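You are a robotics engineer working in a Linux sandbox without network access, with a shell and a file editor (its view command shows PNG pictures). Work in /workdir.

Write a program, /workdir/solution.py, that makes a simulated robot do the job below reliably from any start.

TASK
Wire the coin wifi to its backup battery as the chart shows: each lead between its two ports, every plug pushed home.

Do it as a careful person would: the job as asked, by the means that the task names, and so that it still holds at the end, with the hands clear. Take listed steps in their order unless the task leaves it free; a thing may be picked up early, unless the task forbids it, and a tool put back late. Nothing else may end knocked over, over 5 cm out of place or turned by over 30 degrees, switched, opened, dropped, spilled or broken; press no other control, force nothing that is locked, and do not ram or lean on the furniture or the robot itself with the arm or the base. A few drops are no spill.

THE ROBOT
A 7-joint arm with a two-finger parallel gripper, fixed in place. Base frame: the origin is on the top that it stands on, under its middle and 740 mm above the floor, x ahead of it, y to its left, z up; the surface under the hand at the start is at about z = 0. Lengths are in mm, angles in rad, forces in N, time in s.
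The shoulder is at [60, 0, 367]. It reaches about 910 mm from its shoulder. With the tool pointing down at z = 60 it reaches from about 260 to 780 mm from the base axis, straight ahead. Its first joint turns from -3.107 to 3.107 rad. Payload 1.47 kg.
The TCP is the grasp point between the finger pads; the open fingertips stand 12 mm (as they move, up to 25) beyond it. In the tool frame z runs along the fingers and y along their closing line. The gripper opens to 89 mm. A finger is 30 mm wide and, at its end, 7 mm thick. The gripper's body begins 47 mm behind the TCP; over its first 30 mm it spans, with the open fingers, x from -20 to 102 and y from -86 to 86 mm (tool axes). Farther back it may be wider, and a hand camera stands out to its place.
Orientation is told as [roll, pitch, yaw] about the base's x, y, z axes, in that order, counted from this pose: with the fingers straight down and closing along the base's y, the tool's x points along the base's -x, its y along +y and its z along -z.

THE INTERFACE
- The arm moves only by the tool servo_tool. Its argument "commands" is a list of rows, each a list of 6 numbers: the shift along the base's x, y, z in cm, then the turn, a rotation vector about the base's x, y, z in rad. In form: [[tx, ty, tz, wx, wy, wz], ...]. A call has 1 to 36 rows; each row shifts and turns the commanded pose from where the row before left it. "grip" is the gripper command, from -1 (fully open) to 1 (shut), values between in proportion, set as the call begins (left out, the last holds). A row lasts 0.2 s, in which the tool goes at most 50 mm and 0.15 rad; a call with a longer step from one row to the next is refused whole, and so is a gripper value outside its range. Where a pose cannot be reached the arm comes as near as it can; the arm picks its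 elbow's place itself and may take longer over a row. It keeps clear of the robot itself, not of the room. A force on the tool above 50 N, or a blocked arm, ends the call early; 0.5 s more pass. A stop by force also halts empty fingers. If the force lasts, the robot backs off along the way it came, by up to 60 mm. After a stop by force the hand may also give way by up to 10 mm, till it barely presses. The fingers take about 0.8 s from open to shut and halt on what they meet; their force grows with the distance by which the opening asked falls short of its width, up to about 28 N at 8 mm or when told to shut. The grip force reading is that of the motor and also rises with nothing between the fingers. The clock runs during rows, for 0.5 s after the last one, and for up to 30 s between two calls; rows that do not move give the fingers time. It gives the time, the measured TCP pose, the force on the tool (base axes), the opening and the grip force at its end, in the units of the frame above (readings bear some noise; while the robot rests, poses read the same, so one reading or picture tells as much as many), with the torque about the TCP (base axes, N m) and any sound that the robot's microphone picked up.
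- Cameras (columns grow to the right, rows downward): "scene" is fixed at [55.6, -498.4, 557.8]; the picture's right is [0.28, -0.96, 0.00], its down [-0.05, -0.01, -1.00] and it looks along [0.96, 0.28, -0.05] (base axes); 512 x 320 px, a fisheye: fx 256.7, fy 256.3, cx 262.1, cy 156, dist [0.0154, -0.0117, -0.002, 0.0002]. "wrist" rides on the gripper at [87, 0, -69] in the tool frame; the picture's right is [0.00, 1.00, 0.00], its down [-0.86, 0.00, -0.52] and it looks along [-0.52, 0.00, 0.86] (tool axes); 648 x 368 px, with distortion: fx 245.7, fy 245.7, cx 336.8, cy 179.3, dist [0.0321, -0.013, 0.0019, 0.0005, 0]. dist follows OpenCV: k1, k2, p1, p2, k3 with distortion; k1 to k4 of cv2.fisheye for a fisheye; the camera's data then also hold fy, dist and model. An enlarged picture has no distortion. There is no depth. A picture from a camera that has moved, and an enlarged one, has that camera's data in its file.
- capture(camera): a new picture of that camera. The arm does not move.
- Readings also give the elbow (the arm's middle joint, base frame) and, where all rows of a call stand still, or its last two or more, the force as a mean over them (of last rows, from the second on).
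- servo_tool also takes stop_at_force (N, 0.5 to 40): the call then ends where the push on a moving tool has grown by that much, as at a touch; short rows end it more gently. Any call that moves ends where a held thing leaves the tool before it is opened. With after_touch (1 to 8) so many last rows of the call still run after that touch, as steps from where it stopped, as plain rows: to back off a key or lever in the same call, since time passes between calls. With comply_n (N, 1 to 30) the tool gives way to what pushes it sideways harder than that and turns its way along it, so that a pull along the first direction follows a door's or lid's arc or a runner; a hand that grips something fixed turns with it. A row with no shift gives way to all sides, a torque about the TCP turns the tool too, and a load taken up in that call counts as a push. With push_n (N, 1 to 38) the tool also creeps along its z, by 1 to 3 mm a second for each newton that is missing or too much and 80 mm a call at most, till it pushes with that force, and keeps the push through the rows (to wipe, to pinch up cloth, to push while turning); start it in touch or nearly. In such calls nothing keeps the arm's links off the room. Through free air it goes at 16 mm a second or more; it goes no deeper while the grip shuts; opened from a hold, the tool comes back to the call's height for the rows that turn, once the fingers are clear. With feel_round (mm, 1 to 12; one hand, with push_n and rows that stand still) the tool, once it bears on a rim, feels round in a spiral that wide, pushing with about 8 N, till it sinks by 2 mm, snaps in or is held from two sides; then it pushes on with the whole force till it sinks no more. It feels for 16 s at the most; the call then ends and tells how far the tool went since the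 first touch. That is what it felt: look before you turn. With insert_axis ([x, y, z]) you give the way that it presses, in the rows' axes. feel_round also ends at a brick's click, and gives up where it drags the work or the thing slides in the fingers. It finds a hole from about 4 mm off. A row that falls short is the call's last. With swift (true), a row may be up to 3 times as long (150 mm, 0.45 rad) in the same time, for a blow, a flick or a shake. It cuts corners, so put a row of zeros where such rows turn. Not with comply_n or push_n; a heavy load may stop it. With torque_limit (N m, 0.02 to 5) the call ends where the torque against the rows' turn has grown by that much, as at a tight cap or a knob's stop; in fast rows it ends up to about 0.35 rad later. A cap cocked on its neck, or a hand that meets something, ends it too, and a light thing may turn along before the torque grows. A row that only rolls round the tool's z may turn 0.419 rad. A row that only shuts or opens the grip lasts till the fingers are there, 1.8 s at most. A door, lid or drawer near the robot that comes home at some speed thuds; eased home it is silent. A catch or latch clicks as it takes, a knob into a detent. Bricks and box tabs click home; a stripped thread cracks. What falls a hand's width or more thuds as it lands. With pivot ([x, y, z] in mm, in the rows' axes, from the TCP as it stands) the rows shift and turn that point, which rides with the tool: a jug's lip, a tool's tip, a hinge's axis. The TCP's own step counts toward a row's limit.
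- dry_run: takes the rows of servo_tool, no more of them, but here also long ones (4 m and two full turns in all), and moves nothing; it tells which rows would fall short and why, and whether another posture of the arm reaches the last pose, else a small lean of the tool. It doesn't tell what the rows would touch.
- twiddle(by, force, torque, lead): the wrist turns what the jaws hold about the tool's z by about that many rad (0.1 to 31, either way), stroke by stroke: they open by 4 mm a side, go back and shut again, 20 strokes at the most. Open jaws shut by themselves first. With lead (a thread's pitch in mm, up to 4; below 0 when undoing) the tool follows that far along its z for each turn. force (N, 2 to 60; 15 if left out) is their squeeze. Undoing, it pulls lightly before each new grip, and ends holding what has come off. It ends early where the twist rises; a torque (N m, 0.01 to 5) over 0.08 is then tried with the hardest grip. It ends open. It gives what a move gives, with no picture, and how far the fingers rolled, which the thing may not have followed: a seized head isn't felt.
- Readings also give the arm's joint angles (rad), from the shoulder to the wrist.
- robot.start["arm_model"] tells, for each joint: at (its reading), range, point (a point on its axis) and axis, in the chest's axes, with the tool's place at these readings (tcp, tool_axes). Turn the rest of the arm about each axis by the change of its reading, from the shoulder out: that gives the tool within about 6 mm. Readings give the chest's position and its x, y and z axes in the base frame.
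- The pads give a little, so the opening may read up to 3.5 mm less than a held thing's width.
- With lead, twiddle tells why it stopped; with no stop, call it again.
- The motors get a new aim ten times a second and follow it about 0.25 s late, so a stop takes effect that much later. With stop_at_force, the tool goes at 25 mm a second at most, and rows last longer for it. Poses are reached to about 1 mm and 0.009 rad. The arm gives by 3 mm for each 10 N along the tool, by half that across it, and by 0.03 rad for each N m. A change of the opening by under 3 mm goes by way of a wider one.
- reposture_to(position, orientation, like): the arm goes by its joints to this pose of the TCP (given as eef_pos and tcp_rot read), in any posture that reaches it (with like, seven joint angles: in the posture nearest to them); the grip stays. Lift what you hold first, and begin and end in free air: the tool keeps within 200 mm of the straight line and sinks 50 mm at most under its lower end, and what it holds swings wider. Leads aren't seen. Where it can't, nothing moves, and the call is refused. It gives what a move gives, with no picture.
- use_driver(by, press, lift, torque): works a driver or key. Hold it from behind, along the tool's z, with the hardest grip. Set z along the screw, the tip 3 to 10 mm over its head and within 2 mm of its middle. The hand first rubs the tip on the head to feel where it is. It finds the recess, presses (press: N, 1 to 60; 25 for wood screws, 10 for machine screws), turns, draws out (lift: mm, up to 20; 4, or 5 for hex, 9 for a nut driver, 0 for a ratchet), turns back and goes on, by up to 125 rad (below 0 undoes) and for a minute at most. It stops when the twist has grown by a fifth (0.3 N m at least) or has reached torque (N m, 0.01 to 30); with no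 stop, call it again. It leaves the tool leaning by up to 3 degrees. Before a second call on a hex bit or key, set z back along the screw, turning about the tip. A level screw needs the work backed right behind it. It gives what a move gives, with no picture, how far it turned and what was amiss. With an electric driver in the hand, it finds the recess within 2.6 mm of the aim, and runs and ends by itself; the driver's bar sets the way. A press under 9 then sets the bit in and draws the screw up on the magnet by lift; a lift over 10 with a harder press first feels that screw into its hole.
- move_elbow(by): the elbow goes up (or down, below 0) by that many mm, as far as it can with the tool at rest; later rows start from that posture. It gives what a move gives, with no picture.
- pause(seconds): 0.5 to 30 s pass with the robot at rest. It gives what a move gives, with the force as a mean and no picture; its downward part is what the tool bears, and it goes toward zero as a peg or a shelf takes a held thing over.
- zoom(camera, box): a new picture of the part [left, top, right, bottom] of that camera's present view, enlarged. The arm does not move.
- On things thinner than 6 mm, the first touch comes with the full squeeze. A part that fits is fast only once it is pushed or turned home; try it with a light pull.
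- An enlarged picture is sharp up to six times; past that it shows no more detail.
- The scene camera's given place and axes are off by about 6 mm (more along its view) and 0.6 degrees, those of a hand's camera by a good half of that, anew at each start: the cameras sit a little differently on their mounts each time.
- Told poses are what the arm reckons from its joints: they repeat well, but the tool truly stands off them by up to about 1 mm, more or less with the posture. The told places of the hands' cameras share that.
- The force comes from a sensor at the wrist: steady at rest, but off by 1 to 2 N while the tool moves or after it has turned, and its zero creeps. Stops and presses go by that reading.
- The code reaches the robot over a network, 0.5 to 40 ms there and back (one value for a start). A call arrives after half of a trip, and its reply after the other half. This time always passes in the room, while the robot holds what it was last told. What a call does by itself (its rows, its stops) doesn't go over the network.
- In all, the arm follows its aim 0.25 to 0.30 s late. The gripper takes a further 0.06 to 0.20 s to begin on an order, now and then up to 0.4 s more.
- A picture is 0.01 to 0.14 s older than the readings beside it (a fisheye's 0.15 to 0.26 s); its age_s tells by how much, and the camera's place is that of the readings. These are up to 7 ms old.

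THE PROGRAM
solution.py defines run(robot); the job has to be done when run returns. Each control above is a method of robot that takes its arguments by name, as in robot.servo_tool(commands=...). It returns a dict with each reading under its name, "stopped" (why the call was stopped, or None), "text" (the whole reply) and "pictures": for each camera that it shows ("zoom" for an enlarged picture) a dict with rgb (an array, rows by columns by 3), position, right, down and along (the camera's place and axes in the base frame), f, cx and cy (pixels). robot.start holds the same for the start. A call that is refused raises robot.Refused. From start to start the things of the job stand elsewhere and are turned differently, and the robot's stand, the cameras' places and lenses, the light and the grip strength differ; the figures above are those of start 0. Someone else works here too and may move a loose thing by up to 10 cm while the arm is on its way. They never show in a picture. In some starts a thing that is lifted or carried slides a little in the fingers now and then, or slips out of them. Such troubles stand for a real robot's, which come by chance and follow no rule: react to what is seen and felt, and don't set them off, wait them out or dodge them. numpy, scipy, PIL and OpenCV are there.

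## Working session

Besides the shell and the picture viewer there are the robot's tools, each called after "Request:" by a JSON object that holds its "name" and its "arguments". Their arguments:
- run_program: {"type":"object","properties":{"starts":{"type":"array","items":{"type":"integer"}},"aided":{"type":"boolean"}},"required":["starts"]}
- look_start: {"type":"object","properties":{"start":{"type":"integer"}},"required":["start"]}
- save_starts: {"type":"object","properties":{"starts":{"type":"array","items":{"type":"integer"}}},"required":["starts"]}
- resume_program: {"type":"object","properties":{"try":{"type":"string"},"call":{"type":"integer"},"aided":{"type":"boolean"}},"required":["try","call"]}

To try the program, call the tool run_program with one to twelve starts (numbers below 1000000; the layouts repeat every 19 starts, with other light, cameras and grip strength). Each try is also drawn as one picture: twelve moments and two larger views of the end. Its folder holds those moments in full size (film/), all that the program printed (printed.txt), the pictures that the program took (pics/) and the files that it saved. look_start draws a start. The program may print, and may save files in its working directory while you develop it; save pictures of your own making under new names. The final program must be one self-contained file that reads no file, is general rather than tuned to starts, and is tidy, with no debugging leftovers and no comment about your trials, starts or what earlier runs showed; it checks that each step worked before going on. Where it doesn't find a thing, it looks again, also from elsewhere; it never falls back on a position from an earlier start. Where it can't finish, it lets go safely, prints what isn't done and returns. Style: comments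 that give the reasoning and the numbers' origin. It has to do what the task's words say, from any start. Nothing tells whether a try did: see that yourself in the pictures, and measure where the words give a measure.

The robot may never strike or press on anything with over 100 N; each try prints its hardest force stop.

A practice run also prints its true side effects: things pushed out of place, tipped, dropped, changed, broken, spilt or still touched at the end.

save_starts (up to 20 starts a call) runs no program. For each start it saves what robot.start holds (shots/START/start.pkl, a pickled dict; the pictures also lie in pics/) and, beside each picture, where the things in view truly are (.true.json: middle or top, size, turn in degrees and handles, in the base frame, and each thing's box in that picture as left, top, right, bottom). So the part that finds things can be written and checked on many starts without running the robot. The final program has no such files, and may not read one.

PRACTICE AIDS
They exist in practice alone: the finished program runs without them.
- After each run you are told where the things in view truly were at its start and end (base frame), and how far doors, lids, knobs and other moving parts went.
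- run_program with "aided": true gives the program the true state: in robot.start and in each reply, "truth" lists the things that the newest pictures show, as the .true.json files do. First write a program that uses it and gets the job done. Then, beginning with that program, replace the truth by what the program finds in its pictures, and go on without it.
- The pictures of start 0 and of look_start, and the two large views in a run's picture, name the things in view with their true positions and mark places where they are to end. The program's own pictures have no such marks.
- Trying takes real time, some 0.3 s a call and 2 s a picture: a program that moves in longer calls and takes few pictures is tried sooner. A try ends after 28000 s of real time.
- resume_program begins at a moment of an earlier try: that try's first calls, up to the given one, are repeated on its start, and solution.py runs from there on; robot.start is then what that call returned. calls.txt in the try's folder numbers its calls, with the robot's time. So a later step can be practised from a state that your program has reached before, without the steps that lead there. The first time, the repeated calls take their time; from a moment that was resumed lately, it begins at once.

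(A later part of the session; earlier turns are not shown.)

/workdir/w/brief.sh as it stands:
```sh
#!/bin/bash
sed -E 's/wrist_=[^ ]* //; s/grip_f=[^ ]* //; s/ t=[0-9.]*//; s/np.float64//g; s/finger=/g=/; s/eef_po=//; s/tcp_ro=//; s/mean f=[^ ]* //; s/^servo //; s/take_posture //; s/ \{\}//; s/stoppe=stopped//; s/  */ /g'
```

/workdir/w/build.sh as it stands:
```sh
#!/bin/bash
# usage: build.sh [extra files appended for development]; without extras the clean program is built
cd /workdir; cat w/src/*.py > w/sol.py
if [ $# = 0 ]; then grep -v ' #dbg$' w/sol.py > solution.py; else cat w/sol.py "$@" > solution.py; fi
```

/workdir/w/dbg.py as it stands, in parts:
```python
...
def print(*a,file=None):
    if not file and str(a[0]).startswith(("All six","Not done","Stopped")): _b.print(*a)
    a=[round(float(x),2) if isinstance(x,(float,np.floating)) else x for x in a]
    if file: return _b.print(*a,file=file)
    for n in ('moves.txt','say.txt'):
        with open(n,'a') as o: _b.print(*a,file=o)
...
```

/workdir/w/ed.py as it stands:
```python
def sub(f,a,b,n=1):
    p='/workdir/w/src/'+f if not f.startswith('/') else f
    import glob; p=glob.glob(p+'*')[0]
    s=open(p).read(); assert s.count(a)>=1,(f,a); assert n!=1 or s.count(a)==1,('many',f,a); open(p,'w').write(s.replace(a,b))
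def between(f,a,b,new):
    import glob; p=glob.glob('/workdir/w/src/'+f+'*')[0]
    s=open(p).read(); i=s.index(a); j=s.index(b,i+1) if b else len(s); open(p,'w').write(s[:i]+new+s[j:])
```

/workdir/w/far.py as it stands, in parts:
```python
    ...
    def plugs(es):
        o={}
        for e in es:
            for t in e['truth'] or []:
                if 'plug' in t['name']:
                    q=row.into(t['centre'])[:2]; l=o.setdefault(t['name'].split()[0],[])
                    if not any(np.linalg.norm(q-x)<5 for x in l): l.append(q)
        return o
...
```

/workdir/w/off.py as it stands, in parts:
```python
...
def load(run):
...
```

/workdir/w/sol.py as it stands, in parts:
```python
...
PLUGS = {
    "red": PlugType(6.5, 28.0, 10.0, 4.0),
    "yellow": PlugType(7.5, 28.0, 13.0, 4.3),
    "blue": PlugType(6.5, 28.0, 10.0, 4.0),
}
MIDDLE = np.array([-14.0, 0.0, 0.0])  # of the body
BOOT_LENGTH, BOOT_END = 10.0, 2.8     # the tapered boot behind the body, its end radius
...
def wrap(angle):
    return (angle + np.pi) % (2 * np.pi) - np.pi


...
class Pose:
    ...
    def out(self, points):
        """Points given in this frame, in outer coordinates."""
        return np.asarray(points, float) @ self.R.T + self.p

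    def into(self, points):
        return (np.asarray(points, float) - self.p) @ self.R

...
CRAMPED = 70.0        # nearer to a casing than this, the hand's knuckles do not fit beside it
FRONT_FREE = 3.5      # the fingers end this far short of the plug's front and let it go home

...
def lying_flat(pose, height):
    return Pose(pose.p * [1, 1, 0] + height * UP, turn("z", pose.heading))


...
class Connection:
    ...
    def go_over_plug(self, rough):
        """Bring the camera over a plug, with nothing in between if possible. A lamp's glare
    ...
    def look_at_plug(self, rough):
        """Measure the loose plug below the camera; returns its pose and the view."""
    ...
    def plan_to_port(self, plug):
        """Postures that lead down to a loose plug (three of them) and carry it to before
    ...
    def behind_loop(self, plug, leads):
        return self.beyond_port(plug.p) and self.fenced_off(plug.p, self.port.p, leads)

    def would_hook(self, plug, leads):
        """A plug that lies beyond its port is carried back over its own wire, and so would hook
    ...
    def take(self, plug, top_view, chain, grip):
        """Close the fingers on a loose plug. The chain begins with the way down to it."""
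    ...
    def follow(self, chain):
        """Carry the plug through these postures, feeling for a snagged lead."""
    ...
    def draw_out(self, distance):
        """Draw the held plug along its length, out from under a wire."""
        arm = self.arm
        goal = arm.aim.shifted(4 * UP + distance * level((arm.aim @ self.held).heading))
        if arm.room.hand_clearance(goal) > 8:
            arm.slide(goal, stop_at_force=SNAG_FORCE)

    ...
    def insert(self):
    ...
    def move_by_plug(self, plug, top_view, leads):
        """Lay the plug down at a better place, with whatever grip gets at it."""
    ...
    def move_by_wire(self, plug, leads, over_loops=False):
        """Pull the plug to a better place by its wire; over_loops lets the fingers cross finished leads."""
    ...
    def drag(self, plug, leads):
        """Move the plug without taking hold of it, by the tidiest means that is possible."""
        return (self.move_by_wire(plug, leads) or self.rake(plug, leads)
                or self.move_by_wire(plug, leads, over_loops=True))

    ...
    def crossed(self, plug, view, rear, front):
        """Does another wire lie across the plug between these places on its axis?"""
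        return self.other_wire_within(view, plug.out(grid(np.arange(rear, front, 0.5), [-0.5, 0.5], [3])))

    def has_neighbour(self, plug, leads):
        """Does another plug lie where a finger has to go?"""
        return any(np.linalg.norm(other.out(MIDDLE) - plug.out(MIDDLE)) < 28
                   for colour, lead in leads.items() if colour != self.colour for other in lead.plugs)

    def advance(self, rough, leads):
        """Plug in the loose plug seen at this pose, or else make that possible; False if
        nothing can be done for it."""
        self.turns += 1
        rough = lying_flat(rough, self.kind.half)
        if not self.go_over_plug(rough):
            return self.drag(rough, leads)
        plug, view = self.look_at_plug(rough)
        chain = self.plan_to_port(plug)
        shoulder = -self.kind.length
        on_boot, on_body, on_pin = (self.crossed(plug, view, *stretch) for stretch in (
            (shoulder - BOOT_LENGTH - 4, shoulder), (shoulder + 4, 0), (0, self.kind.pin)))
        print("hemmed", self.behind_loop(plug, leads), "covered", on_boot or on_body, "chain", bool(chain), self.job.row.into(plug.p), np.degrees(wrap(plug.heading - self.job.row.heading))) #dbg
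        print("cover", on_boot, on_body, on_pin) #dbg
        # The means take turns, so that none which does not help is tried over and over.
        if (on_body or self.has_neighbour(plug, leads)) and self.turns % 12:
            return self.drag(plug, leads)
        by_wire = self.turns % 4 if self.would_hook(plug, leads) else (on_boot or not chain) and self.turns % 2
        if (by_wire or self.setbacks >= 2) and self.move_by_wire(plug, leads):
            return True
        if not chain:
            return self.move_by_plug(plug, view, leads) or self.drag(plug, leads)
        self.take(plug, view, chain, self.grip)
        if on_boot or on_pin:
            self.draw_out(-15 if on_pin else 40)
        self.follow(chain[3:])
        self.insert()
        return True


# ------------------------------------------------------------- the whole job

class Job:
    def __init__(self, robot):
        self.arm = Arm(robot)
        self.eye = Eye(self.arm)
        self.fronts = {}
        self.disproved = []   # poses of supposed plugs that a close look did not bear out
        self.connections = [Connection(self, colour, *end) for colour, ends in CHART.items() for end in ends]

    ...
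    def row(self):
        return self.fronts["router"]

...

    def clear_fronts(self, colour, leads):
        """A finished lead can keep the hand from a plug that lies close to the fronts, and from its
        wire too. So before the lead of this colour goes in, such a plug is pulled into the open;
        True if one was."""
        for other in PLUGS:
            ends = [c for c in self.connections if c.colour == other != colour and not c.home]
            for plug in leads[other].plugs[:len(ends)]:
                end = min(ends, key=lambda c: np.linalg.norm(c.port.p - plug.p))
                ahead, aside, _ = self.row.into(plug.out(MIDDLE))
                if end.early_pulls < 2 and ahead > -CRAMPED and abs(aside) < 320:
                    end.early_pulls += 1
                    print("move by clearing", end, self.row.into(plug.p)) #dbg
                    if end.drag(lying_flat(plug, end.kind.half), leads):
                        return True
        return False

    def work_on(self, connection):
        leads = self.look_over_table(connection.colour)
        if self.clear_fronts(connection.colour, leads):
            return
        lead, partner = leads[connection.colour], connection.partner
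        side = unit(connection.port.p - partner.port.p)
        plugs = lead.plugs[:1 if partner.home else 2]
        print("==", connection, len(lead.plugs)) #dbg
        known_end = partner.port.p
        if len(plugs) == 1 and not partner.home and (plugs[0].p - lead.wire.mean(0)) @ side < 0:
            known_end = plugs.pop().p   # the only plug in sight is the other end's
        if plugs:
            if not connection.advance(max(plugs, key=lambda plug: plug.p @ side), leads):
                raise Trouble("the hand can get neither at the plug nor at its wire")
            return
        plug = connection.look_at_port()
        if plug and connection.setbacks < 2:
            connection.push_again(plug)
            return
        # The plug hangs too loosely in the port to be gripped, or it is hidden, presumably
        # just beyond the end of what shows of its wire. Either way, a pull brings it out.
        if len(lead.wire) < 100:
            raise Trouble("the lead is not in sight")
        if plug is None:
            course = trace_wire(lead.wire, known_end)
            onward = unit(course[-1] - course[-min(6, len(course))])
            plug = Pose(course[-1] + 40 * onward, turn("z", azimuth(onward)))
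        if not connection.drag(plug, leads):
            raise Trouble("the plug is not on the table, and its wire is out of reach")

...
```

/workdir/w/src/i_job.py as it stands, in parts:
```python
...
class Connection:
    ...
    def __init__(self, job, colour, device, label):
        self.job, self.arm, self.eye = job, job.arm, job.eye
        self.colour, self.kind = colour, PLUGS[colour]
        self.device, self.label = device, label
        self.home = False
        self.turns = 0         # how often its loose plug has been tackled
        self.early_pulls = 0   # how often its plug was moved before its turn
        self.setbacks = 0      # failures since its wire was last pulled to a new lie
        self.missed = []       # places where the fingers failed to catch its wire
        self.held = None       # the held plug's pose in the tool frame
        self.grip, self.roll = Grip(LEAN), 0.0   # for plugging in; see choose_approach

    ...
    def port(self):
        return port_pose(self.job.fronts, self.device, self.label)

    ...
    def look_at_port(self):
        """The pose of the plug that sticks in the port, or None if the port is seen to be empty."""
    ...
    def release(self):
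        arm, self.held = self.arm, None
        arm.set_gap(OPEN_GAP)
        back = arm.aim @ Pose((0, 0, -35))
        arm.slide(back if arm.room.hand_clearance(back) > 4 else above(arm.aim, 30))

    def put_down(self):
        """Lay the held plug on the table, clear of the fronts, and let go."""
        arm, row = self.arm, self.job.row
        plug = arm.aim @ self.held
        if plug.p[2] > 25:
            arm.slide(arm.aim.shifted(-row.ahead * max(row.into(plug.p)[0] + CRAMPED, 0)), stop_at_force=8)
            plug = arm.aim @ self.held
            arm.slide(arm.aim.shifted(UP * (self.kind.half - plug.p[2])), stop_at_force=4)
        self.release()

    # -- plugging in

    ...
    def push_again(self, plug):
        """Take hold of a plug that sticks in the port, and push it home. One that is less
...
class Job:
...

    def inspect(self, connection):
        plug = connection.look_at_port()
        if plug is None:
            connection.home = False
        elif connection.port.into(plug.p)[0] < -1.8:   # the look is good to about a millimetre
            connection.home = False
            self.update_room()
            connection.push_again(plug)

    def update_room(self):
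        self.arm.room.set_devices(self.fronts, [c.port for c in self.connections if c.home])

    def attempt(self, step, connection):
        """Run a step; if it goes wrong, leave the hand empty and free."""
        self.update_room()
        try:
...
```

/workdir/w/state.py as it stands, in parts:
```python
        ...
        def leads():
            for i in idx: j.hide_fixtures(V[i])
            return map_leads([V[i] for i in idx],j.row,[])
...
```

View /workdir/w/m.jpg

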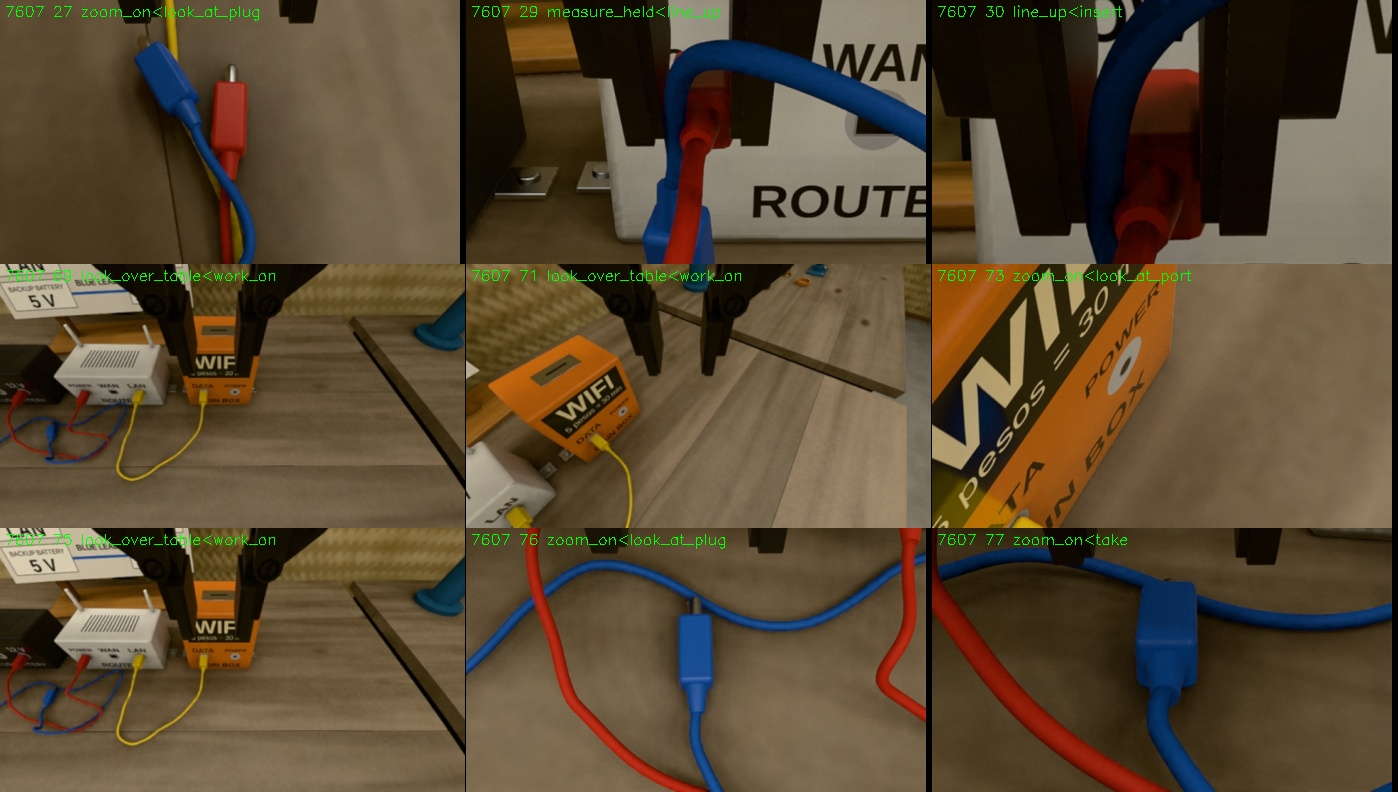

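```bash
cd /workdir/w && python3 - <<'E'
import pickle
f=open('/workdir/runs/035_start7601/views.pkl','rb')
last=None
while True:
    try: e=pickle.load(f)
    except EOFError: break
    r=[(t['centre'],t['yaw'],t['tilt'],t['foot_top_z']) for t in e['truth'] or [] if t['name']=='red plug' and abs(t['centre'][0]-605)<10]
    if r and r!=last: print(e['tag'],r); last=r
E
grep "in port" ../runs/035_start7601/say.txt; sed -n 160p ../runs/035_start7601/moves.txt; cd ../runs; grep -h "^push" 03[45]_*/say.txt 02[45]_*/say.txt | awk '{gsub(/[][]/,""); if ($4>1.8 || $4<-1.8 || $2>2.5) print}' | cut -c1-60 | head -30; python3 ../w/ev.py '0[23]*' | tr ';' '\n' | grep -E "d\)( felt)*$" | head
```

```text
31 measure_held<line_up [([605.0, 224.0, 80.0], 0.0, 90, [73.0, 86.0])]
32 line_up<insert [([605.0, 225.0, 50.0], 0.0, 91, [43.0, 57.0])]
33 look_over_table<work_on [([605.0, 177.0, 51.0], 0.0, 87, [43.0, 59.0])]
59 measure_held<line_up [([605.0, 177.0, 51.0], 0.0, 88, [43.0, 59.0])]
65 zoom_on<look_at_port [([605.0, 175.0, 51.0], 0.0, 87, [43.0, 59.0])]
in port blue lead to coin box POWER 1.0 [0.07 0.52 0.  ] 0.67
in port yellow lead to coin box DATA 1.0 [0.16 0.39 0.02] 0.65
in port yellow lead to router LAN 1.0 [0.4  0.42 0.02] 0.68
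in port red lead to router POWER 1.0 [-2.22  0.3   0.  ] 0.61
in port red lead to battery 12 V 1.0 [0.14 0.4  0.09] 0.57
in port blue lead to battery 5 V 1.0 [0.34 0.52 0.32] 0.5
servo slide<press {'stop_at_force': 13} stoppe=stopped in row 22: the force on the tool changed by as much as was asked; the comma t=192.5 eef_po=[604.5,192.0,80.4] tcp_ro=[0.009,-0.426,-1.561] force=[-0.1,0.9,-0.3] wrist_=[0.03,0.04,-0.03] finger=13.3 grip_f=23.0 joint =[0.541,0.845,-0.094,1.548,-0.38,0.974,-0.86]
push -3.8  -0.19  1.81  -1.4  0.5  1.2
push -13.91   3.8    2.53  -1.2 -0.2 -0.2
push -13.45   2.13  -2.    -1.7  0.1  0.6
push -2.43 -0.03  2.     1.9 -0.   1.5
push -0.47  0.31  1.86 snap -0.8  0.3  0. 
push -4.91  1.3  -1.88   1.3  -0.39 -0.7 
push -2.94  0.19  2.49  -0.9 -0.1 -0.3
push 1.36 0.22 4.39  -2.2 -1.5  3.1
push 3.5  0.09 4.93  -3.1 -1.   3.1
push  0.53 -0.08  2.32 snap -1.3 -0.3 -0.6
push  0.53 -0.16  2.26 snap -1.6 -0.1 -0.7
push -1.68 -0.27  1.98  -1.4 -0.3  1.3
push 1.75 0.25 1.91 snap -2.5  -0.39  2.  
push -12.71 -10.49   9.41  -1.   0.3  0. 
push -11.34  -2.92  -2.    -1.6   0.31  0.  
push -9.56 -0.31 -2.34  -0.5 -1.  -1.9
push  4.2  -6.11  2.78  -0.3  0.7  2. 
push  6.49 -6.52  2.62  -0.7  0.5  1.9
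push  6.41 -6.71  2.72  -1.   0.5  1.6
push -13.81   6.1   -7.69  -1.  -0.5 -0.2
push -15.26   5.03  -7.19  -1.5 -0.3 -0.3
push -15.08   2.89  -5.63  -1.1  0.  -0.3
push -13.63   6.43  -4.39  -1.6 -0.1  0.2
push -13.91   4.12  -4.75  -1.2  0.1 -0.5
push -13.96  -0.76   5.32  -2.4 -0.7 -0.4
push -14.33  -5.02   9.91  -1.7  0.6 -0.4
push -13.41   3.68  -5.73  -2.   0.5  0. 
push -13.49   3.64  -4.25  -1.6  0.2 -0.6
push -13.48   2.94  -7.2   -1.2  0.   0.3
push -14.16   3.51  -6.87  -1.7 -0.3  0.5
 25rB (-82,229,90d)
 28rR (-240,-103,-91d)
```

```bash
cd /workdir/w && grep -A14 "in port red lead to router" ../runs/035_start7601/moves.txt | ./brief.sh | cut -c1-175; cd ../runs; grep -h "^in port" 01[34]*/say.txt 02[345]*/say.txt 03[45]*/say.txt | sed -E 's/.* ([0-9.-]+) \[ *([-0-9.]+) .*/\1 \2/' | awk '$1>0.6{print $2}' | sort -g | awk '{a[NR]=$1} END{print NR; for(i=1;i<=14;i++) printf a[i]" "; print "...",a[int(NR/2)],a[NR-3],a[NR]}'; python3 - <<'E'
import glob,re,numpy as np,collections
C=collections.Counter(); first=[]
for f in glob.glob('/workdir/runs/02[345]*/say.txt')+glob.glob('/workdir/runs/03[45]*/say.txt'):
    for b in open(f).read().split('\nport ')[1:]:
        P=[l for l in b.split('\n==')[0].split('\nin port')[0].split('\n') if l.startswith(('push','felt'))]
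        k=''.join('S' if 'snap' in l else l[0] for l in P); C[k]+=1
        if k.startswith('p'): print(f[14:27],k,[re.search(r'\[(.*?)\]',l)[1].split() for l in P][:3]) if k not in('pfp','pS') else first.append([float(x) for x in re.search(r'\[(.*?)\]',P[0])[1].split()]) if k=='pS' else 0
print(C); print(np.percentile(first,[0,10,50,90,100],axis=0))
E
```

```text
in port red lead to router POWER 1.0 [-2.22 0.3 0. ] 0.61
swing<travel [ 0.53 0.8 -0.08 1.49 -0.36 1.11 -0.91] [607.2,191.5,123.2] [-0.033,-0.438,-1.553] force=[0.0,-0.4,0.6] g=25.8 joint =[0.538,0.799,-0.089,1.489,-0.349,1.112,-0.91
slide<close_on [606.2,191.6,91.2] [-0.033,-0.441,-1.553] force=[-0.1,-0.1,-0.2] g=25.8 joint =[0.538,0.859,-0.089,1.485,-0.358,1.063,-0.892]
slide<close_on {'stop_at_force': 6} [606.1,191.2,73.8] [-0.033,-0.441,-1.555] force=[0.0,-0.2,0.2] g=25.8 joint =[0.534,0.894,-0.089,1.478,-0.361,1.035,-0.881]
set_gap<close_on {'grip': 1.0} [605.7,191.4,73.7] [-0.035,-0.441,-1.555] force=[-1.3,0.3,0.1] g=13.3 joint =[0.536,0.894,-0.089,1.477,-0.361,1.037,-0.881]
slide<press {'stop_at_force': 13} in row 14: the force on the tool changed by as much as was asked; the comma [605.4,188.0,74.4] [-0.03,-0.419,-1.546] force=[-0.6,1.3,-0.1] g=
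push [0.65 0.17 0.1 ] snap [-1.3 -0.6 -0.1]
slide<press {'stop_at_force': 18} [604.6,187.3,75.4] [-0.023,-0.391,-1.534] force=[2.8,18.3,0.1] g=13.3 joint =[0.503,0.846,-0.072,1.555,-0.363,0.958,-0.909]
slide<press {'stop_at_force': 8} [604.9,188.0,74.6] [-0.028,-0.415,-1.543] force=[0.4,2.6,0.0] g=13.3 joint =[0.515,0.866,-0.079,1.522,-0.363,0.993,-0.897]
push [ 0.56 -0.19 0.19] snap [-2.6 0.4 0. ]
set_gap<release {'grip': 0.4157303370786517} [605.5,186.5,74.5] [-0.033,-0.422,-1.541] force=[-0.1,0.0,0.2] g=25.8 joint =[0.517,0.871,-0.08,1.513,-0.365,1.005,-0.899]
slide<release [605.6,201.1,106.8] [-0.033,-0.422,-1.541] force=[-0.2,0.0,-0.2] g=25.8 joint =[0.531,0.827,-0.068,1.485,-0.354,1.08,-0.906]
slide<rise [605.7,200.8,111.7] [-0.033,-0.422,-1.541] force=[-0.1,0.0,-0.3] g=25.8 joint =[0.531,0.819,-0.068,1.485,-0.354,1.087,-0.909]
swing<travel [ 0.29 0.97 -0. 0.87 0.02 1.3 -1.29] [730.0,201.7,229.7] [0.0,0.016,-1.569] force=[0.0,-0.5,-0.2] g=25.8 joint =[0.278,0.974,0.023,0.855,-0.003,1.309,-1.281]
settle<zoom [730.0,201.6,230.0] [0.002,0.014,-1.569] force=[-0.2,-0.3,0.1] g=25.8 joint =[0.278,0.97,0.021,0.859,-0.005,1.307,-1.281]
486
-10.35 -10.21 -10.19 -10.15 -10.08 -10.04 -10. -9.97 -7.07 -6.81 -4.78 -3.33 -2.22 -2.08 ... 0.21 1.01 1.28
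024_start4015 pSSS [['-9.3', '0.12', '0.53'], ['-0.87', '-0.16', '-0.13'], ['-0.35', '0.11', '-0.47']]
023_start3094 ppp [['-4.97', '-0.29', '1.88'], ['-4.07', '-0.34', '2.11'], ['-2.24', '-0.94', '4.03']]
024_start4004 pSSS [['-7.89', '0.38', '0.18'], ['-1.66', '1.01', '0.78'], ['-0.06', '0.94', '0.36']]
023_start3055 ppS [['-4.53', '-0.42', '-0.48'], ['-3.69', '-0.35', '-0.54'], ['0.61', '-0.13', '-0.61']]
023_start3055 pfSS [['-8.87', '1.01', '-0.06'], ['-1.69', '1.48', '1.89'], ['-0.16', '1.62', '2.49']]
024_start4000 ppS [['-8.53', '-0.66', '-0.54'], ['-5.59', '-0.44', '-0.08'], ['-2.98', '-0.64', '-0.49']]
025_start4036 pfppp [['-9.56', '-0.31', '-2.34'], ['-4.23', '-7.38', '2.65'], ['4.2', '-6.11', '2.78']]
024_start5004 pfSS [['-8.98', '-0.6', '0.46'], ['-3.4', '-0.16', '2.82'], ['0.53', '-0.08', '2.32']]
035_start7601 ppp [['-2.94', '0.19', '2.49'], ['1.36', '0.22', '4.39'], ['3.5', '0.09', '4.93']]
035_start7606 ppS [['-7.19', '0.54', '0.14'], ['-5.73', '0.13', '0.19'], ['-2.19', '0.17', '0.14']]
034_start4033 pfSS [['-8.67', '0.22', '-0.64'], ['-0.66', '0.64', '0.37'], ['1.16', '0.68', '0.06']]
035_start7607 ppS [['-5.47', '-0.21', '1.65'], ['-4.5', '-0.4', '1.43'], ['-1.25', '-0.26', '1.28']]
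Counter({'pS': 266, 'SS': 66, 'pfp': 37, 'ppS': 4, 'pfSS': 3, 'pSSS': 2, 'ppp': 2, 'pfppp': 1})
[[-6.38  -1.24  -1.88 ]
 [-5.26  -0.565 -0.54 ]
 [-3.54  -0.02   0.05 ]
 [-1.5    0.61   0.645]
 [ 0.76   1.48   2.   ]]
```

```bash
cd /workdir/runs; grep "^in port" 01[34]*/say.txt 02[345]*/say.txt 03[45]*/say.txt | sed -E 's/^([^/]*).*in port (.*) ([0-9.-]+) \[ *([-0-9.]+) .*/\3 \4 \1 \2/' | awk '$1>0.6 && $2>-3.5 && $2<-0.5' | sort -k2,2g | head -30; grep -h -B12 -A8 "^push \[-7.19" 035_start7606/moves.txt | ../w/brief.sh | cut -c1-200 | grep -E "press|push|port|held|miss"
```

```text
1.0 -3.33 025_start5025 red lead to router POWER
1.0 -2.22 035_start7601 red lead to router POWER
1.0 -2.08 024_start4005 red lead to router POWER
1.0 -1.95 025_start4036 yellow lead to coin box DATA
1.0 -1.45 025_start4025 blue lead to battery 5 V
1.0 -1.23 025_start4025 blue lead to battery 5 V
1.0 -1.21 034_start5023 red lead to battery 12 V
1.0 -0.89 025_start4025 blue lead to battery 5 V
1.0 -0.72 025_start4019 blue lead to battery 5 V
1.0 -0.67 025_start5023 red lead to battery 12 V
1.0 -0.65 023_start3098 red lead to battery 12 V
1.0 -0.61 034_start4035 red lead to battery 12 V
1.0 -0.6 034_start4034 red lead to router POWER
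1.0 -0.59 013_start1909 blue lead to battery 5 V
1.0 -0.57 013_start1909 red lead to battery 12 V
1.0 -0.56 023_start3055 blue lead to battery 5 V
1.0 -0.56 023_start3094 blue lead to battery 5 V
1.0 -0.53 035_start7609 red lead to router POWER
1.0 -0.51 023_start3030 blue lead to coin box POWER
slide<measure_held [212.1,-587.5,103.1] [0.002,-0.435,0.002] force=[0.1,-0.4,0.2] g=14.8 joint =[-1.576,0.756,0.169,1.689,0.494,0.716,1.309]
VIEW 38 measure_held<line_up
held [0.54 0. 0.8 ] 1.5
port 0.67 [0. 0.38 0.26]
miss [ 0.3 -0.16 0.4 ]
miss [ 0.2 -0.36 -0.6 ]
slide<press {'stop_at_force': 13} in row 17: the force on the tool changed by as much as was asked; the comma [253.4,-587.5,71.7] [0.012,-0.457,-0.002] force=[-0.5,0.2,-0.8] g=14.8 joint =[-1.539,0.85
push [-7.19 0.54 0.14] [-0.5 0.2 -0.8]
slide<press {'stop_at_force': 18} in row 13: the force on the tool changed by as much as was asked; the comma [254.9,-587.9,71.8] [0.01,-0.455,0.0] force=[0.2,0.2,0.1] g=15.2 joint =[-1.531,0.853,0.20
push [-5.73 0.13 0.19] [0.2 0.2 0.1]
slide<press {'stop_at_force': 25} in row 19: the force on the tool changed by as much as was asked; the comma [258.4,-587.7,71.7] [0.005,-0.457,0.0] force=[0.0,1.3,0.4] g=15.2 joint =[-1.522,0.853,0.2
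push [-2.19 0.17 0.14] snap [0. 1.3 0.4]
```

```bash
cd /workdir/w && grep -B3 -A3 "cover True False False" ../runs/035_*/say.txt | grep -E "cover |closed" | cut -c9-; python3 - <<'E'
from ed import *
between('i_job','    def inspect(self, connection):','    def update_room(','''    def inspect(self, connection):
        """Look if the plug is seated, and push it again if it stands out or was never heard to snap."""
        for doubtful in (not connection.snapped, False, False):
            plug = connection.look_at_port()
            if plug is None:
                connection.home = False
            # The look is good to about a millimetre; an unlatched plug stands out by 2 mm or more.
            if plug is None or (connection.port.into(plug.p)[0] > -1.4 and not doubtful):
                return
            connection.home = False
            self.update_room()
            connection.push_again(plug)
            self.update_room()

''')
sub('i_job','''        self.release()
        self.home = True
''','''        self.home, self.snapped = True, "snap" in self.arm.sounds
        self.release()
''')
sub('i_job','''        self.home = False
        self.turns = 0 ''','''        self.home = False
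        self.snapped = False   # whether it was heard to go home
        self.turns = 0 ''')
E
grep -n "swept" src/i_job.py
```

```text
035_start4025/say.txt:cover True False False
035_start4025/say.txt-closed True 14.8
035_start7607/say.txt:cover True False False
035_start7607/say.txt-closed True 13.3
035_start7610/say.txt:cover True False False
035_start7614/say.txt:cover True False False
035_start7616/say.txt:cover True False False
035_start7616/say.txt-closed True 15.1
289:        swept = self.grip_pose(plug, grip).out(TIP + grid(np.arange(-16, 17), np.arange(-21, 22), [0]))
290:        crowded = self.setbacks % 2 or self.other_wire_within(top_view, swept[swept[:, 2] < 7])
```

```bash
cd /workdir/w && python3 - <<'E'
from ed import *
between('i_job','    def has_neighbour(','''

# ------------------------------------------------------------- the whole job''','''    def advance(self, rough, leads):
        """Plug in the loose plug seen at this pose, or else make that possible; False if
        nothing can be done for it. The means take turns, so that none which does not help
        is tried over and over, and as a last resort the plug is taken as it lies."""
        self.turns += 1
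        rough = lying_flat(rough, self.kind.half)
        if not self.go_over_plug(rough):
            return self.drag(rough, leads)
        plug, view = self.look_at_plug(rough)
        chain = self.plan_to_port(plug)
        shoulder = -self.kind.length
        on_boot, on_body, on_pin = (self.crossed(plug, view, *stretch) for stretch in (
            (shoulder - BOOT_LENGTH - 4, shoulder), (shoulder + 4, 0), (0, self.kind.pin)))
        print("hemmed", self.behind_loop(plug, leads), "covered", on_boot or on_body, "chain", bool(chain), self.job.row.into(plug.p), np.degrees(wrap(plug.heading - self.job.row.heading))) #dbg
        print("cover", on_boot, on_body, on_pin) #dbg
        blocked = on_body
        for end, other in self.job.other_plugs(self.colour, leads):
            distance = np.linalg.norm(other.out(MIDDLE) - plug.out(MIDDLE))
            blocked = blocked or distance < FINGER_ROOM
            in_the_way = distance < (70 if on_boot or on_body else FINGER_ROOM)
            if in_the_way and self.turns % 2 == 0 and end.drag(other, leads):
                return True
        if blocked and self.turns % 11:
            return self.drag(plug, leads)
        by_wire = self.turns % 4 if self.would_hook(plug, leads) else (on_boot or not chain) and self.turns % 2
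        if (by_wire or self.setbacks >= 2) and self.move_by_wire(plug, leads):
            return True
        if not chain:
            return self.move_by_plug(plug, view, leads) or self.drag(plug, leads)
        self.take(plug, view, chain, self.grip)
        if on_boot or on_pin:
            self.draw_out(-15 if on_pin else 40)
        if on_boot and self.turns % 6:   # the other wire may have come along, so look again first
            self.release()
        else:
            self.follow(chain[3:])
            self.insert()
        return True
''')
sub('i_job','FRONT_FREE = 3.5 ','FINGER_ROOM = 28.0    # between two plugs\' middles, for an open finger to go between them\nFRONT_FREE = 3.5 ')
between('i_job','    def clear_fronts(','    def work_on(','''    def other_plugs(self, colour, leads):
        """The loose plugs of the other leads, each with the connection that it presumably belongs to."""
        for other, kind in PLUGS.items():
            ends = [c for c in self.connections if c.colour == other != colour and not c.home]
            for plug in leads[other].plugs[:len(ends)]:
                yield min(ends, key=lambda c: np.linalg.norm(c.port.p - plug.p)), lying_flat(plug, kind.half)

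    def clear_fronts(self, colour, leads):
        """A finished lead can keep the hand from a plug that lies close to the fronts, and from its
        wire too. So before the lead of this colour goes in, such a plug is pulled into the open;
        True if one was."""
        for end, plug in self.other_plugs(colour, leads):
            ahead, aside, _ = self.row.into(plug.out(MIDDLE))
            if end.early_pulls < 2 and ahead > -CRAMPED and abs(aside) < 320:
                end.early_pulls += 1
                print("move by clearing", end, self.row.into(plug.p)) #dbg
                if end.drag(plug, leads):
                    return True
        return False

''')
E
./build.sh w/dbg.py && python3 -c "import sys; sys.path.insert(0,'..'); import solution"
```

```text
(no output)
```

Request:
{"name": "run_program", "arguments": {"starts": [7607,7626,7645,7635,7620,7600,7602,7603,7604,7612,7613,7615], "aided": true}}

```text
start 7607: the program ran to its end; ended at 1031 s after 696 calls; force stops 0; side effects: none; picture: runs/036_start7607/film.png
truly, at the start (base frame, mm): red lead middle [154.0, -451.0, 4.0]; yellow lead middle [155.0, -577.0, 4.0]; yellow plug middle [194.0, -399.0, 8.0], turned -28.0 degrees; blue lead middle [205.0, -370.0, 2.0]; blue plug middle [166.0, -51.0, 7.0], turned 7.0 degrees; blue plug middle [245.0, -690.0, 7.0], turned 7.0 degrees; wiring chart middle [557.0, -384.0, 175.0], turned -81.0 degrees
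truly, at the end (base frame, mm): red lead middle [180.0, -358.0, 31.0]; red plug middle [275.0, -271.0, 50.0], turned -88.0 degrees; red plug middle [275.0, -396.0, 50.0], turned 92.0 degrees; yellow lead middle [179.0, -559.0, 25.0]; yellow plug middle [277.0, -505.0, 50.0], turned -90.0 degrees; blue lead middle [179.0, -431.0, 21.0]; blue plug middle [276.0, -170.0, 50.0], turned -89.0 degrees; wiring chart middle [557.0, -384.0, 175.0], turned -81.0 degrees
All six plugs are home.

start 7626: the program ran to its end; ended at 957 s after 630 calls; force stops 0; side effects: none; picture: runs/036_start7626/film.png
truly, at the start (base frame, mm): red lead middle [154.0, -451.0, 4.0]; red plug middle [167.0, -249.0, 7.0], turned -2.0 degrees; red plug middle [142.0, -652.0, 7.0], turned -2.0 degrees; yellow lead middle [155.0, -577.0, 4.0]; yellow plug middle [194.0, -399.0, 8.0], turned -28.0 degrees; yellow plug middle [145.0, -764.0, 8.0], turned -11.0 degrees; blue lead middle [205.0, -370.0, 2.0]; blue plug middle [166.0, -51.0, 7.0], turned 7.0 degrees; blue plug middle [245.0, -690.0, 7.0], turned 7.0 degrees
truly, at the end (base frame, mm): red lead middle [183.0, -355.0, 30.0]; red plug middle [275.0, -271.0, 50.0], turned -88.0 degrees; red plug middle [276.0, -395.0, 50.0], turned 91.0 degrees; yellow lead middle [179.0, -561.0, 24.0]; yellow plug middle [277.0, -505.0, 50.0], turned -90.0 degrees; yellow plug middle [277.0, -637.0, 50.0], turned 90.0 degrees; blue lead middle [186.0, -431.0, 21.0]; blue plug middle [276.0, -170.0, 50.0], turned -88.0 degrees; wiring chart middle [557.0, -384.0, 175.0], turned -81.0 degrees
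All six plugs are home.

start 7645: the program ran to its end; ended at 663 s after 433 calls; force stops 0; side effects: none; picture: runs/036_start7645/film.png
truly, at the start (base frame, mm): red lead middle [154.0, -451.0, 4.0]; red plug middle [167.0, -249.0, 7.0], turned -2.0 degrees; red plug middle [142.0, -652.0, 7.0], turned -2.0 degrees; yellow lead middle [155.0, -577.0, 4.0]; yellow plug middle [194.0, -399.0, 8.0], turned -28.0 degrees; yellow plug middle [145.0, -764.0, 8.0], turned -11.0 degrees; blue lead middle [205.0, -370.0, 2.0]; blue plug middle [166.0, -51.0, 7.0], turned 7.0 degrees; blue plug middle [245.0, -690.0, 7.0], turned 7.0 degrees
truly, at the end (base frame, mm): red lead middle [177.0, -331.0, 24.0]; red plug middle [276.0, -270.0, 50.0], turned -91.0 degrees; red plug middle [276.0, -395.0, 50.0], turned 90.0 degrees; yellow lead middle [179.0, -565.0, 24.0]; yellow plug middle [277.0, -505.0, 50.0], turned -90.0 degrees; blue lead middle [173.0, -434.0, 24.0]; blue plug middle [275.0, -170.0, 49.0], turned -90.0 degrees; wiring chart middle [557.0, -384.0, 175.0], turned -81.0 degrees
All six plugs are home.

start 7635: the program ran to its end; ended at 440 s after 306 calls; force stops 0; side effects: none; picture: runs/036_start7635/film.png
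truly, at the start (base frame, mm): red lead middle [601.0, 236.0, 3.0]; red plug middle [801.0, 212.0, 7.0], turned -97.0 degrees; red plug middle [401.0, 260.0, 7.0], turned -97.0 degrees; yellow lead middle [435.0, 296.0, 5.0]; yellow plug middle [627.0, 274.0, 8.0], turned -95.0 degrees; yellow plug middle [245.0, 328.0, 8.0], turned -99.0 degrees; blue lead middle [424.0, 330.0, 3.0]; blue plug middle [742.0, 285.0, 7.0], turned -98.0 degrees; blue plug middle [105.0, 377.0, 7.0], turned -98.0 degrees
truly, at the end (base frame, mm): red lead middle [678.0, 276.0, 26.0]; red plug middle [730.0, 174.0, 50.0], turned -179.0 degrees; red plug middle [605.0, 175.0, 51.0], turned 1.0 degrees; yellow lead middle [442.0, 270.0, 27.0]; yellow plug middle [495.0, 172.0, 50.0], turned -180.0 degrees; yellow plug middle [363.0, 173.0, 50.0], turned 0.0 degrees; blue lead middle [561.0, 278.0, 21.0]; blue plug middle [830.0, 174.0, 50.0], turned -179.0 degrees; blue plug middle [297.0, 174.0, 50.0], turned 0.0 degrees; wiring chart middle [469.0, -80.0, 175.0], turned -168.0 degrees
All six plugs are home.

start 7620: the program ran to its end; ended at 474 s after 305 calls; force stops 0; side effects: none; picture: runs/036_start7620/film.png
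truly, at the start (base frame, mm): red lead middle [626.0, 308.0, 4.0]; red plug middle [825.0, 277.0, 7.0], turned -95.0 degrees; red plug middle [436.0, 369.0, 11.0], turned -115.0 degrees; yellow lead middle [392.0, 285.0, 3.0]; yellow plug middle [575.0, 349.0, 8.0], turned -68.0 degrees; yellow plug middle [205.0, 234.0, 8.0], turned -76.0 degrees; blue lead middle [417.0, 356.0, 2.0]; blue plug middle [736.0, 392.0, 7.0], turned -84.0 degrees; blue plug middle [97.0, 321.0, 7.0], turned -84.0 degrees; wiring chart middle [562.0, -78.0, 175.0], turned -180.0 degrees
truly, at the end (base frame, mm): red lead middle [691.0, 266.0, 24.0]; red plug middle [730.0, 174.0, 50.0], turned -180.0 degrees; red plug middle [605.0, 174.0, 50.0], turned 0.0 degrees; yellow lead middle [433.0, 270.0, 27.0]; yellow plug middle [495.0, 172.0, 50.0], turned 180.0 degrees; yellow plug middle [363.0, 173.0, 50.0], turned 0.0 degrees; blue lead middle [566.0, 282.0, 20.0]; blue plug middle [830.0, 174.0, 50.0], turned -179.0 degrees; blue plug middle [297.0, 174.0, 50.0], turned 0.0 degrees; wiring chart middle [562.0, -78.0, 175.0], turned -180.0 degrees
All six plugs are home.

start 7600: the program ran to its end; ended at 413 s after 274 calls; force stops 0; side effects: none; picture: runs/036_start7600/film.png
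truly, at the start (base frame, mm): red lead middle [374.0, 11.0, 5.0]; red plug middle [228.0, 143.0, 7.0], turned 40.0 degrees; red plug middle [498.0, -135.0, 7.0], turned 25.0 degrees; yellow lead middle [547.0, -99.0, 3.0]; yellow plug middle [396.0, 23.0, 8.0], turned 51.0 degrees; yellow plug middle [697.0, -221.0, 8.0], turned 51.0 degrees; blue lead middle [477.0, -118.0, 2.0]; blue plug middle [229.0, 85.0, 7.0], turned 49.0 degrees; blue plug middle [726.0, -323.0, 7.0], turned 51.0 degrees; wiring chart middle [556.0, 294.0, 175.0], turned -45.0 degrees
truly, at the end (base frame, mm): red lead middle [313.0, 79.0, 23.0]; red plug middle [350.0, 181.0, 49.0], turned -45.0 degrees; red plug middle [439.0, 92.0, 50.0], turned 135.0 degrees; yellow lead middle [494.0, -99.0, 24.0]; yellow plug middle [518.0, 16.0, 50.0], turned -45.0 degrees; yellow plug middle [611.0, -78.0, 50.0], turned 135.0 degrees; blue lead middle [389.0, -13.0, 20.0]; blue plug middle [280.0, 251.0, 49.0], turned -44.0 degrees; blue plug middle [657.0, -126.0, 50.0], turned 135.0 degrees; wiring chart middle [556.0, 294.0, 175.0], turned -45.0 degrees
All six plugs are home.

start 7602: the program ran to its end; ended at 456 s after 302 calls; force stops 0; side effects: none; picture: runs/036_start7602/film.png
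truly, at the start (base frame, mm): red lead middle [482.0, 17.0, 3.0]; red plug middle [349.0, 168.0, 7.0], turned 41.0 degrees; red plug middle [615.0, -135.0, 7.0], turned 41.0 degrees; yellow lead middle [651.0, -214.0, 3.0]; yellow plug middle [507.0, -85.0, 8.0], turned 48.0 degrees; yellow plug middle [795.0, -343.0, 8.0], turned 48.0 degrees; blue lead middle [452.0, -194.0, 2.0]; blue plug middle [228.0, 35.0, 7.0], turned 44.0 degrees; blue plug middle [678.0, -424.0, 7.0], turned 44.0 degrees; wiring chart middle [710.0, 147.0, 175.0], turned -49.0 degrees
truly, at the end (base frame, mm): red lead middle [386.0, 0.0, 24.0]; red plug middle [421.0, 110.0, 50.0], turned -45.0 degrees; red plug middle [510.0, 22.0, 50.0], turned 135.0 degrees; yellow lead middle [560.0, -166.0, 25.0]; yellow plug middle [589.0, -55.0, 50.0], turned -45.0 degrees; blue lead middle [459.0, -80.0, 24.0]; blue plug middle [351.0, 181.0, 49.0], turned -45.0 degrees; wiring chart middle [710.0, 147.0, 175.0], turned -49.0 degrees
All six plugs are home.

start 7603: the program ran to its end; ended at 455 s after 299 calls; force stops 0; side effects: none; picture: runs/036_start7603/film.png
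truly, at the start (base frame, mm): red lead middle [467.0, -43.0, 3.0]; red plug middle [316.0, 90.0, 7.0], turned 49.0 degrees; red plug middle [619.0, -176.0, 7.0], turned 49.0 degrees; yellow lead middle [518.0, -138.0, 3.0]; yellow plug middle [382.0, 0.0, 8.0], turned 45.0 degrees; yellow plug middle [654.0, -275.0, 8.0], turned 45.0 degrees; blue lead middle [446.0, -165.0, 2.0]; blue plug middle [193.0, 33.0, 7.0], turned 52.0 degrees; blue plug middle [700.0, -363.0, 7.0], turned 52.0 degrees; wiring chart middle [613.0, 255.0, 175.0], turned -37.0 degrees
truly, at the end (base frame, mm): red lead middle [350.0, 37.0, 24.0]; red plug middle [386.0, 145.0, 50.0], turned -45.0 degrees; red plug middle [474.0, 57.0, 50.0], turned 135.0 degrees; yellow lead middle [526.0, -131.0, 24.0]; yellow plug middle [553.0, -20.0, 50.0], turned -45.0 degrees; blue lead middle [424.0, -45.0, 25.0]; blue plug middle [315.0, 216.0, 50.0], turned -45.0 degrees; wiring chart middle [613.0, 255.0, 175.0], turned -37.0 degrees
All six plugs are home.

start 7604: the program ran to its end; ended at 449 s after 297 calls; force stops 0; side effects: none; picture: runs/036_start7604/film.png
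truly, at the start (base frame, mm): red lead middle [499.0, -46.0, 4.0]; red plug middle [387.0, 122.0, 7.0], turned 36.0 degrees; red plug middle [588.0, -226.0, 7.0], turned 20.0 degrees; yellow lead middle [553.0, -152.0, 3.0]; yellow plug middle [407.0, -27.0, 8.0], turned 49.0 degrees; yellow plug middle [699.0, -278.0, 8.0], turned 44.0 degrees; blue lead middle [433.0, -145.0, 2.0]; blue plug middle [260.0, 124.0, 7.0], turned 35.0 degrees; blue plug middle [629.0, -403.0, 7.0], turned 35.0 degrees; wiring chart middle [792.0, 100.0, 175.0], turned -46.0 degrees
truly, at the end (base frame, mm): red lead middle [386.0, -1.0, 27.0]; red plug middle [421.0, 110.0, 50.0], turned -45.0 degrees; red plug middle [509.0, 22.0, 50.0], turned 135.0 degrees; yellow lead middle [560.0, -165.0, 25.0]; yellow plug middle [589.0, -55.0, 50.0], turned -45.0 degrees; yellow plug middle [682.0, -148.0, 50.0], turned 135.0 degrees; blue lead middle [460.0, -75.0, 22.0]; blue plug middle [351.0, 181.0, 50.0], turned -44.0 degrees; blue plug middle [727.0, -196.0, 50.0], turned 135.0 degrees
All six plugs are home.

start 7612: the program ran to its end; ended at 418 s after 284 calls; force stops 0; side effects: none; picture: runs/036_start7612/film.png
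truly, at the start (base frame, mm): red lead middle [481.0, -139.0, 3.0]; red plug middle [318.0, -19.0, 7.0], turned 55.0 degrees; red plug middle [643.0, -261.0, 7.0], turned 53.0 degrees; yellow lead middle [572.0, -266.0, 3.0]; yellow plug middle [420.0, -146.0, 8.0], turned 54.0 degrees; yellow plug middle [711.0, -399.0, 8.0], turned 45.0 degrees; blue lead middle [441.0, -238.0, 2.0]; blue plug middle [266.0, 32.0, 7.0], turned 33.0 degrees; blue plug middle [615.0, -508.0, 7.0], turned 33.0 degrees
truly, at the end (base frame, mm): red lead middle [385.0, -70.0, 26.0]; red plug middle [421.0, 39.0, 50.0], turned -45.0 degrees; red plug middle [510.0, -49.0, 50.0], turned 135.0 degrees; yellow lead middle [560.0, -236.0, 26.0]; yellow plug middle [589.0, -126.0, 50.0], turned -45.0 degrees; yellow plug middle [682.0, -219.0, 50.0], turned 135.0 degrees; blue lead middle [463.0, -154.0, 19.0]; blue plug middle [351.0, 110.0, 50.0], turned -44.0 degrees; wiring chart middle [769.0, 77.0, 175.0], turned -46.0 degrees
All six plugs are home.

start 7613: the program ran to its end; ended at 730 s after 491 calls; force stops 0; side effects: none; picture: runs/036_start7613/film.png
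truly, at the start (base frame, mm): red lead middle [388.0, -76.0, 3.0]; red plug middle [261.0, 81.0, 7.0], turned 39.0 degrees; red plug middle [516.0, -232.0, 7.0], turned 39.0 degrees; yellow lead middle [485.0, -262.0, 3.0]; yellow plug middle [336.0, -138.0, 8.0], turned 50.0 degrees; yellow plug middle [634.0, -386.0, 8.0], turned 50.0 degrees; blue lead middle [440.0, -255.0, 4.0]; blue plug middle [201.0, -11.0, 7.0], turned 54.0 degrees; blue plug middle [719.0, -394.0, 7.0], turned 54.0 degrees
truly, at the end (base frame, mm): red lead middle [358.0, -115.0, 25.0]; red plug middle [386.0, 4.0, 50.0], turned -45.0 degrees; red plug middle [474.0, -85.0, 50.0], turned 135.0 degrees; yellow lead middle [525.0, -273.0, 29.0]; yellow plug middle [553.0, -161.0, 50.0], turned -45.0 degrees; blue lead middle [430.0, -195.0, 20.0]; blue plug middle [315.0, 75.0, 50.0], turned -45.0 degrees; wiring chart middle [661.0, 97.0, 175.0], turned -50.0 degrees
All six plugs are home.

start 7615: the program ran to its end; ended at 510 s after 335 calls; force stops 0; side effects: none; picture: runs/036_start7615/film.png
truly, at the start (base frame, mm): red lead middle [394.0, 27.0, 3.0]; red plug middle [522.0, -129.0, 7.0], turned 48.0 degrees; yellow lead middle [568.0, -205.0, 3.0]; yellow plug middle [451.0, -51.0, 12.0], turned 44.0 degrees; yellow plug middle [680.0, -363.0, 8.0], turned 35.0 degrees; blue lead middle [526.0, -189.0, 3.0]; blue plug middle [390.0, 110.0, 7.0], turned 34.0 degrees; blue plug middle [749.0, -424.0, 7.0], turned 34.0 degrees
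truly, at the end (base frame, mm): red lead middle [385.0, 3.0, 25.0]; red plug middle [421.0, 110.0, 50.0], turned -45.0 degrees; red plug middle [510.0, 22.0, 50.0], turned 135.0 degrees; yellow lead middle [560.0, -165.0, 24.0]; yellow plug middle [589.0, -55.0, 50.0], turned -45.0 degrees; blue lead middle [460.0, -87.0, 22.0]; blue plug middle [351.0, 181.0, 50.0], turned -45.0 degrees
All six plugs are home.
```

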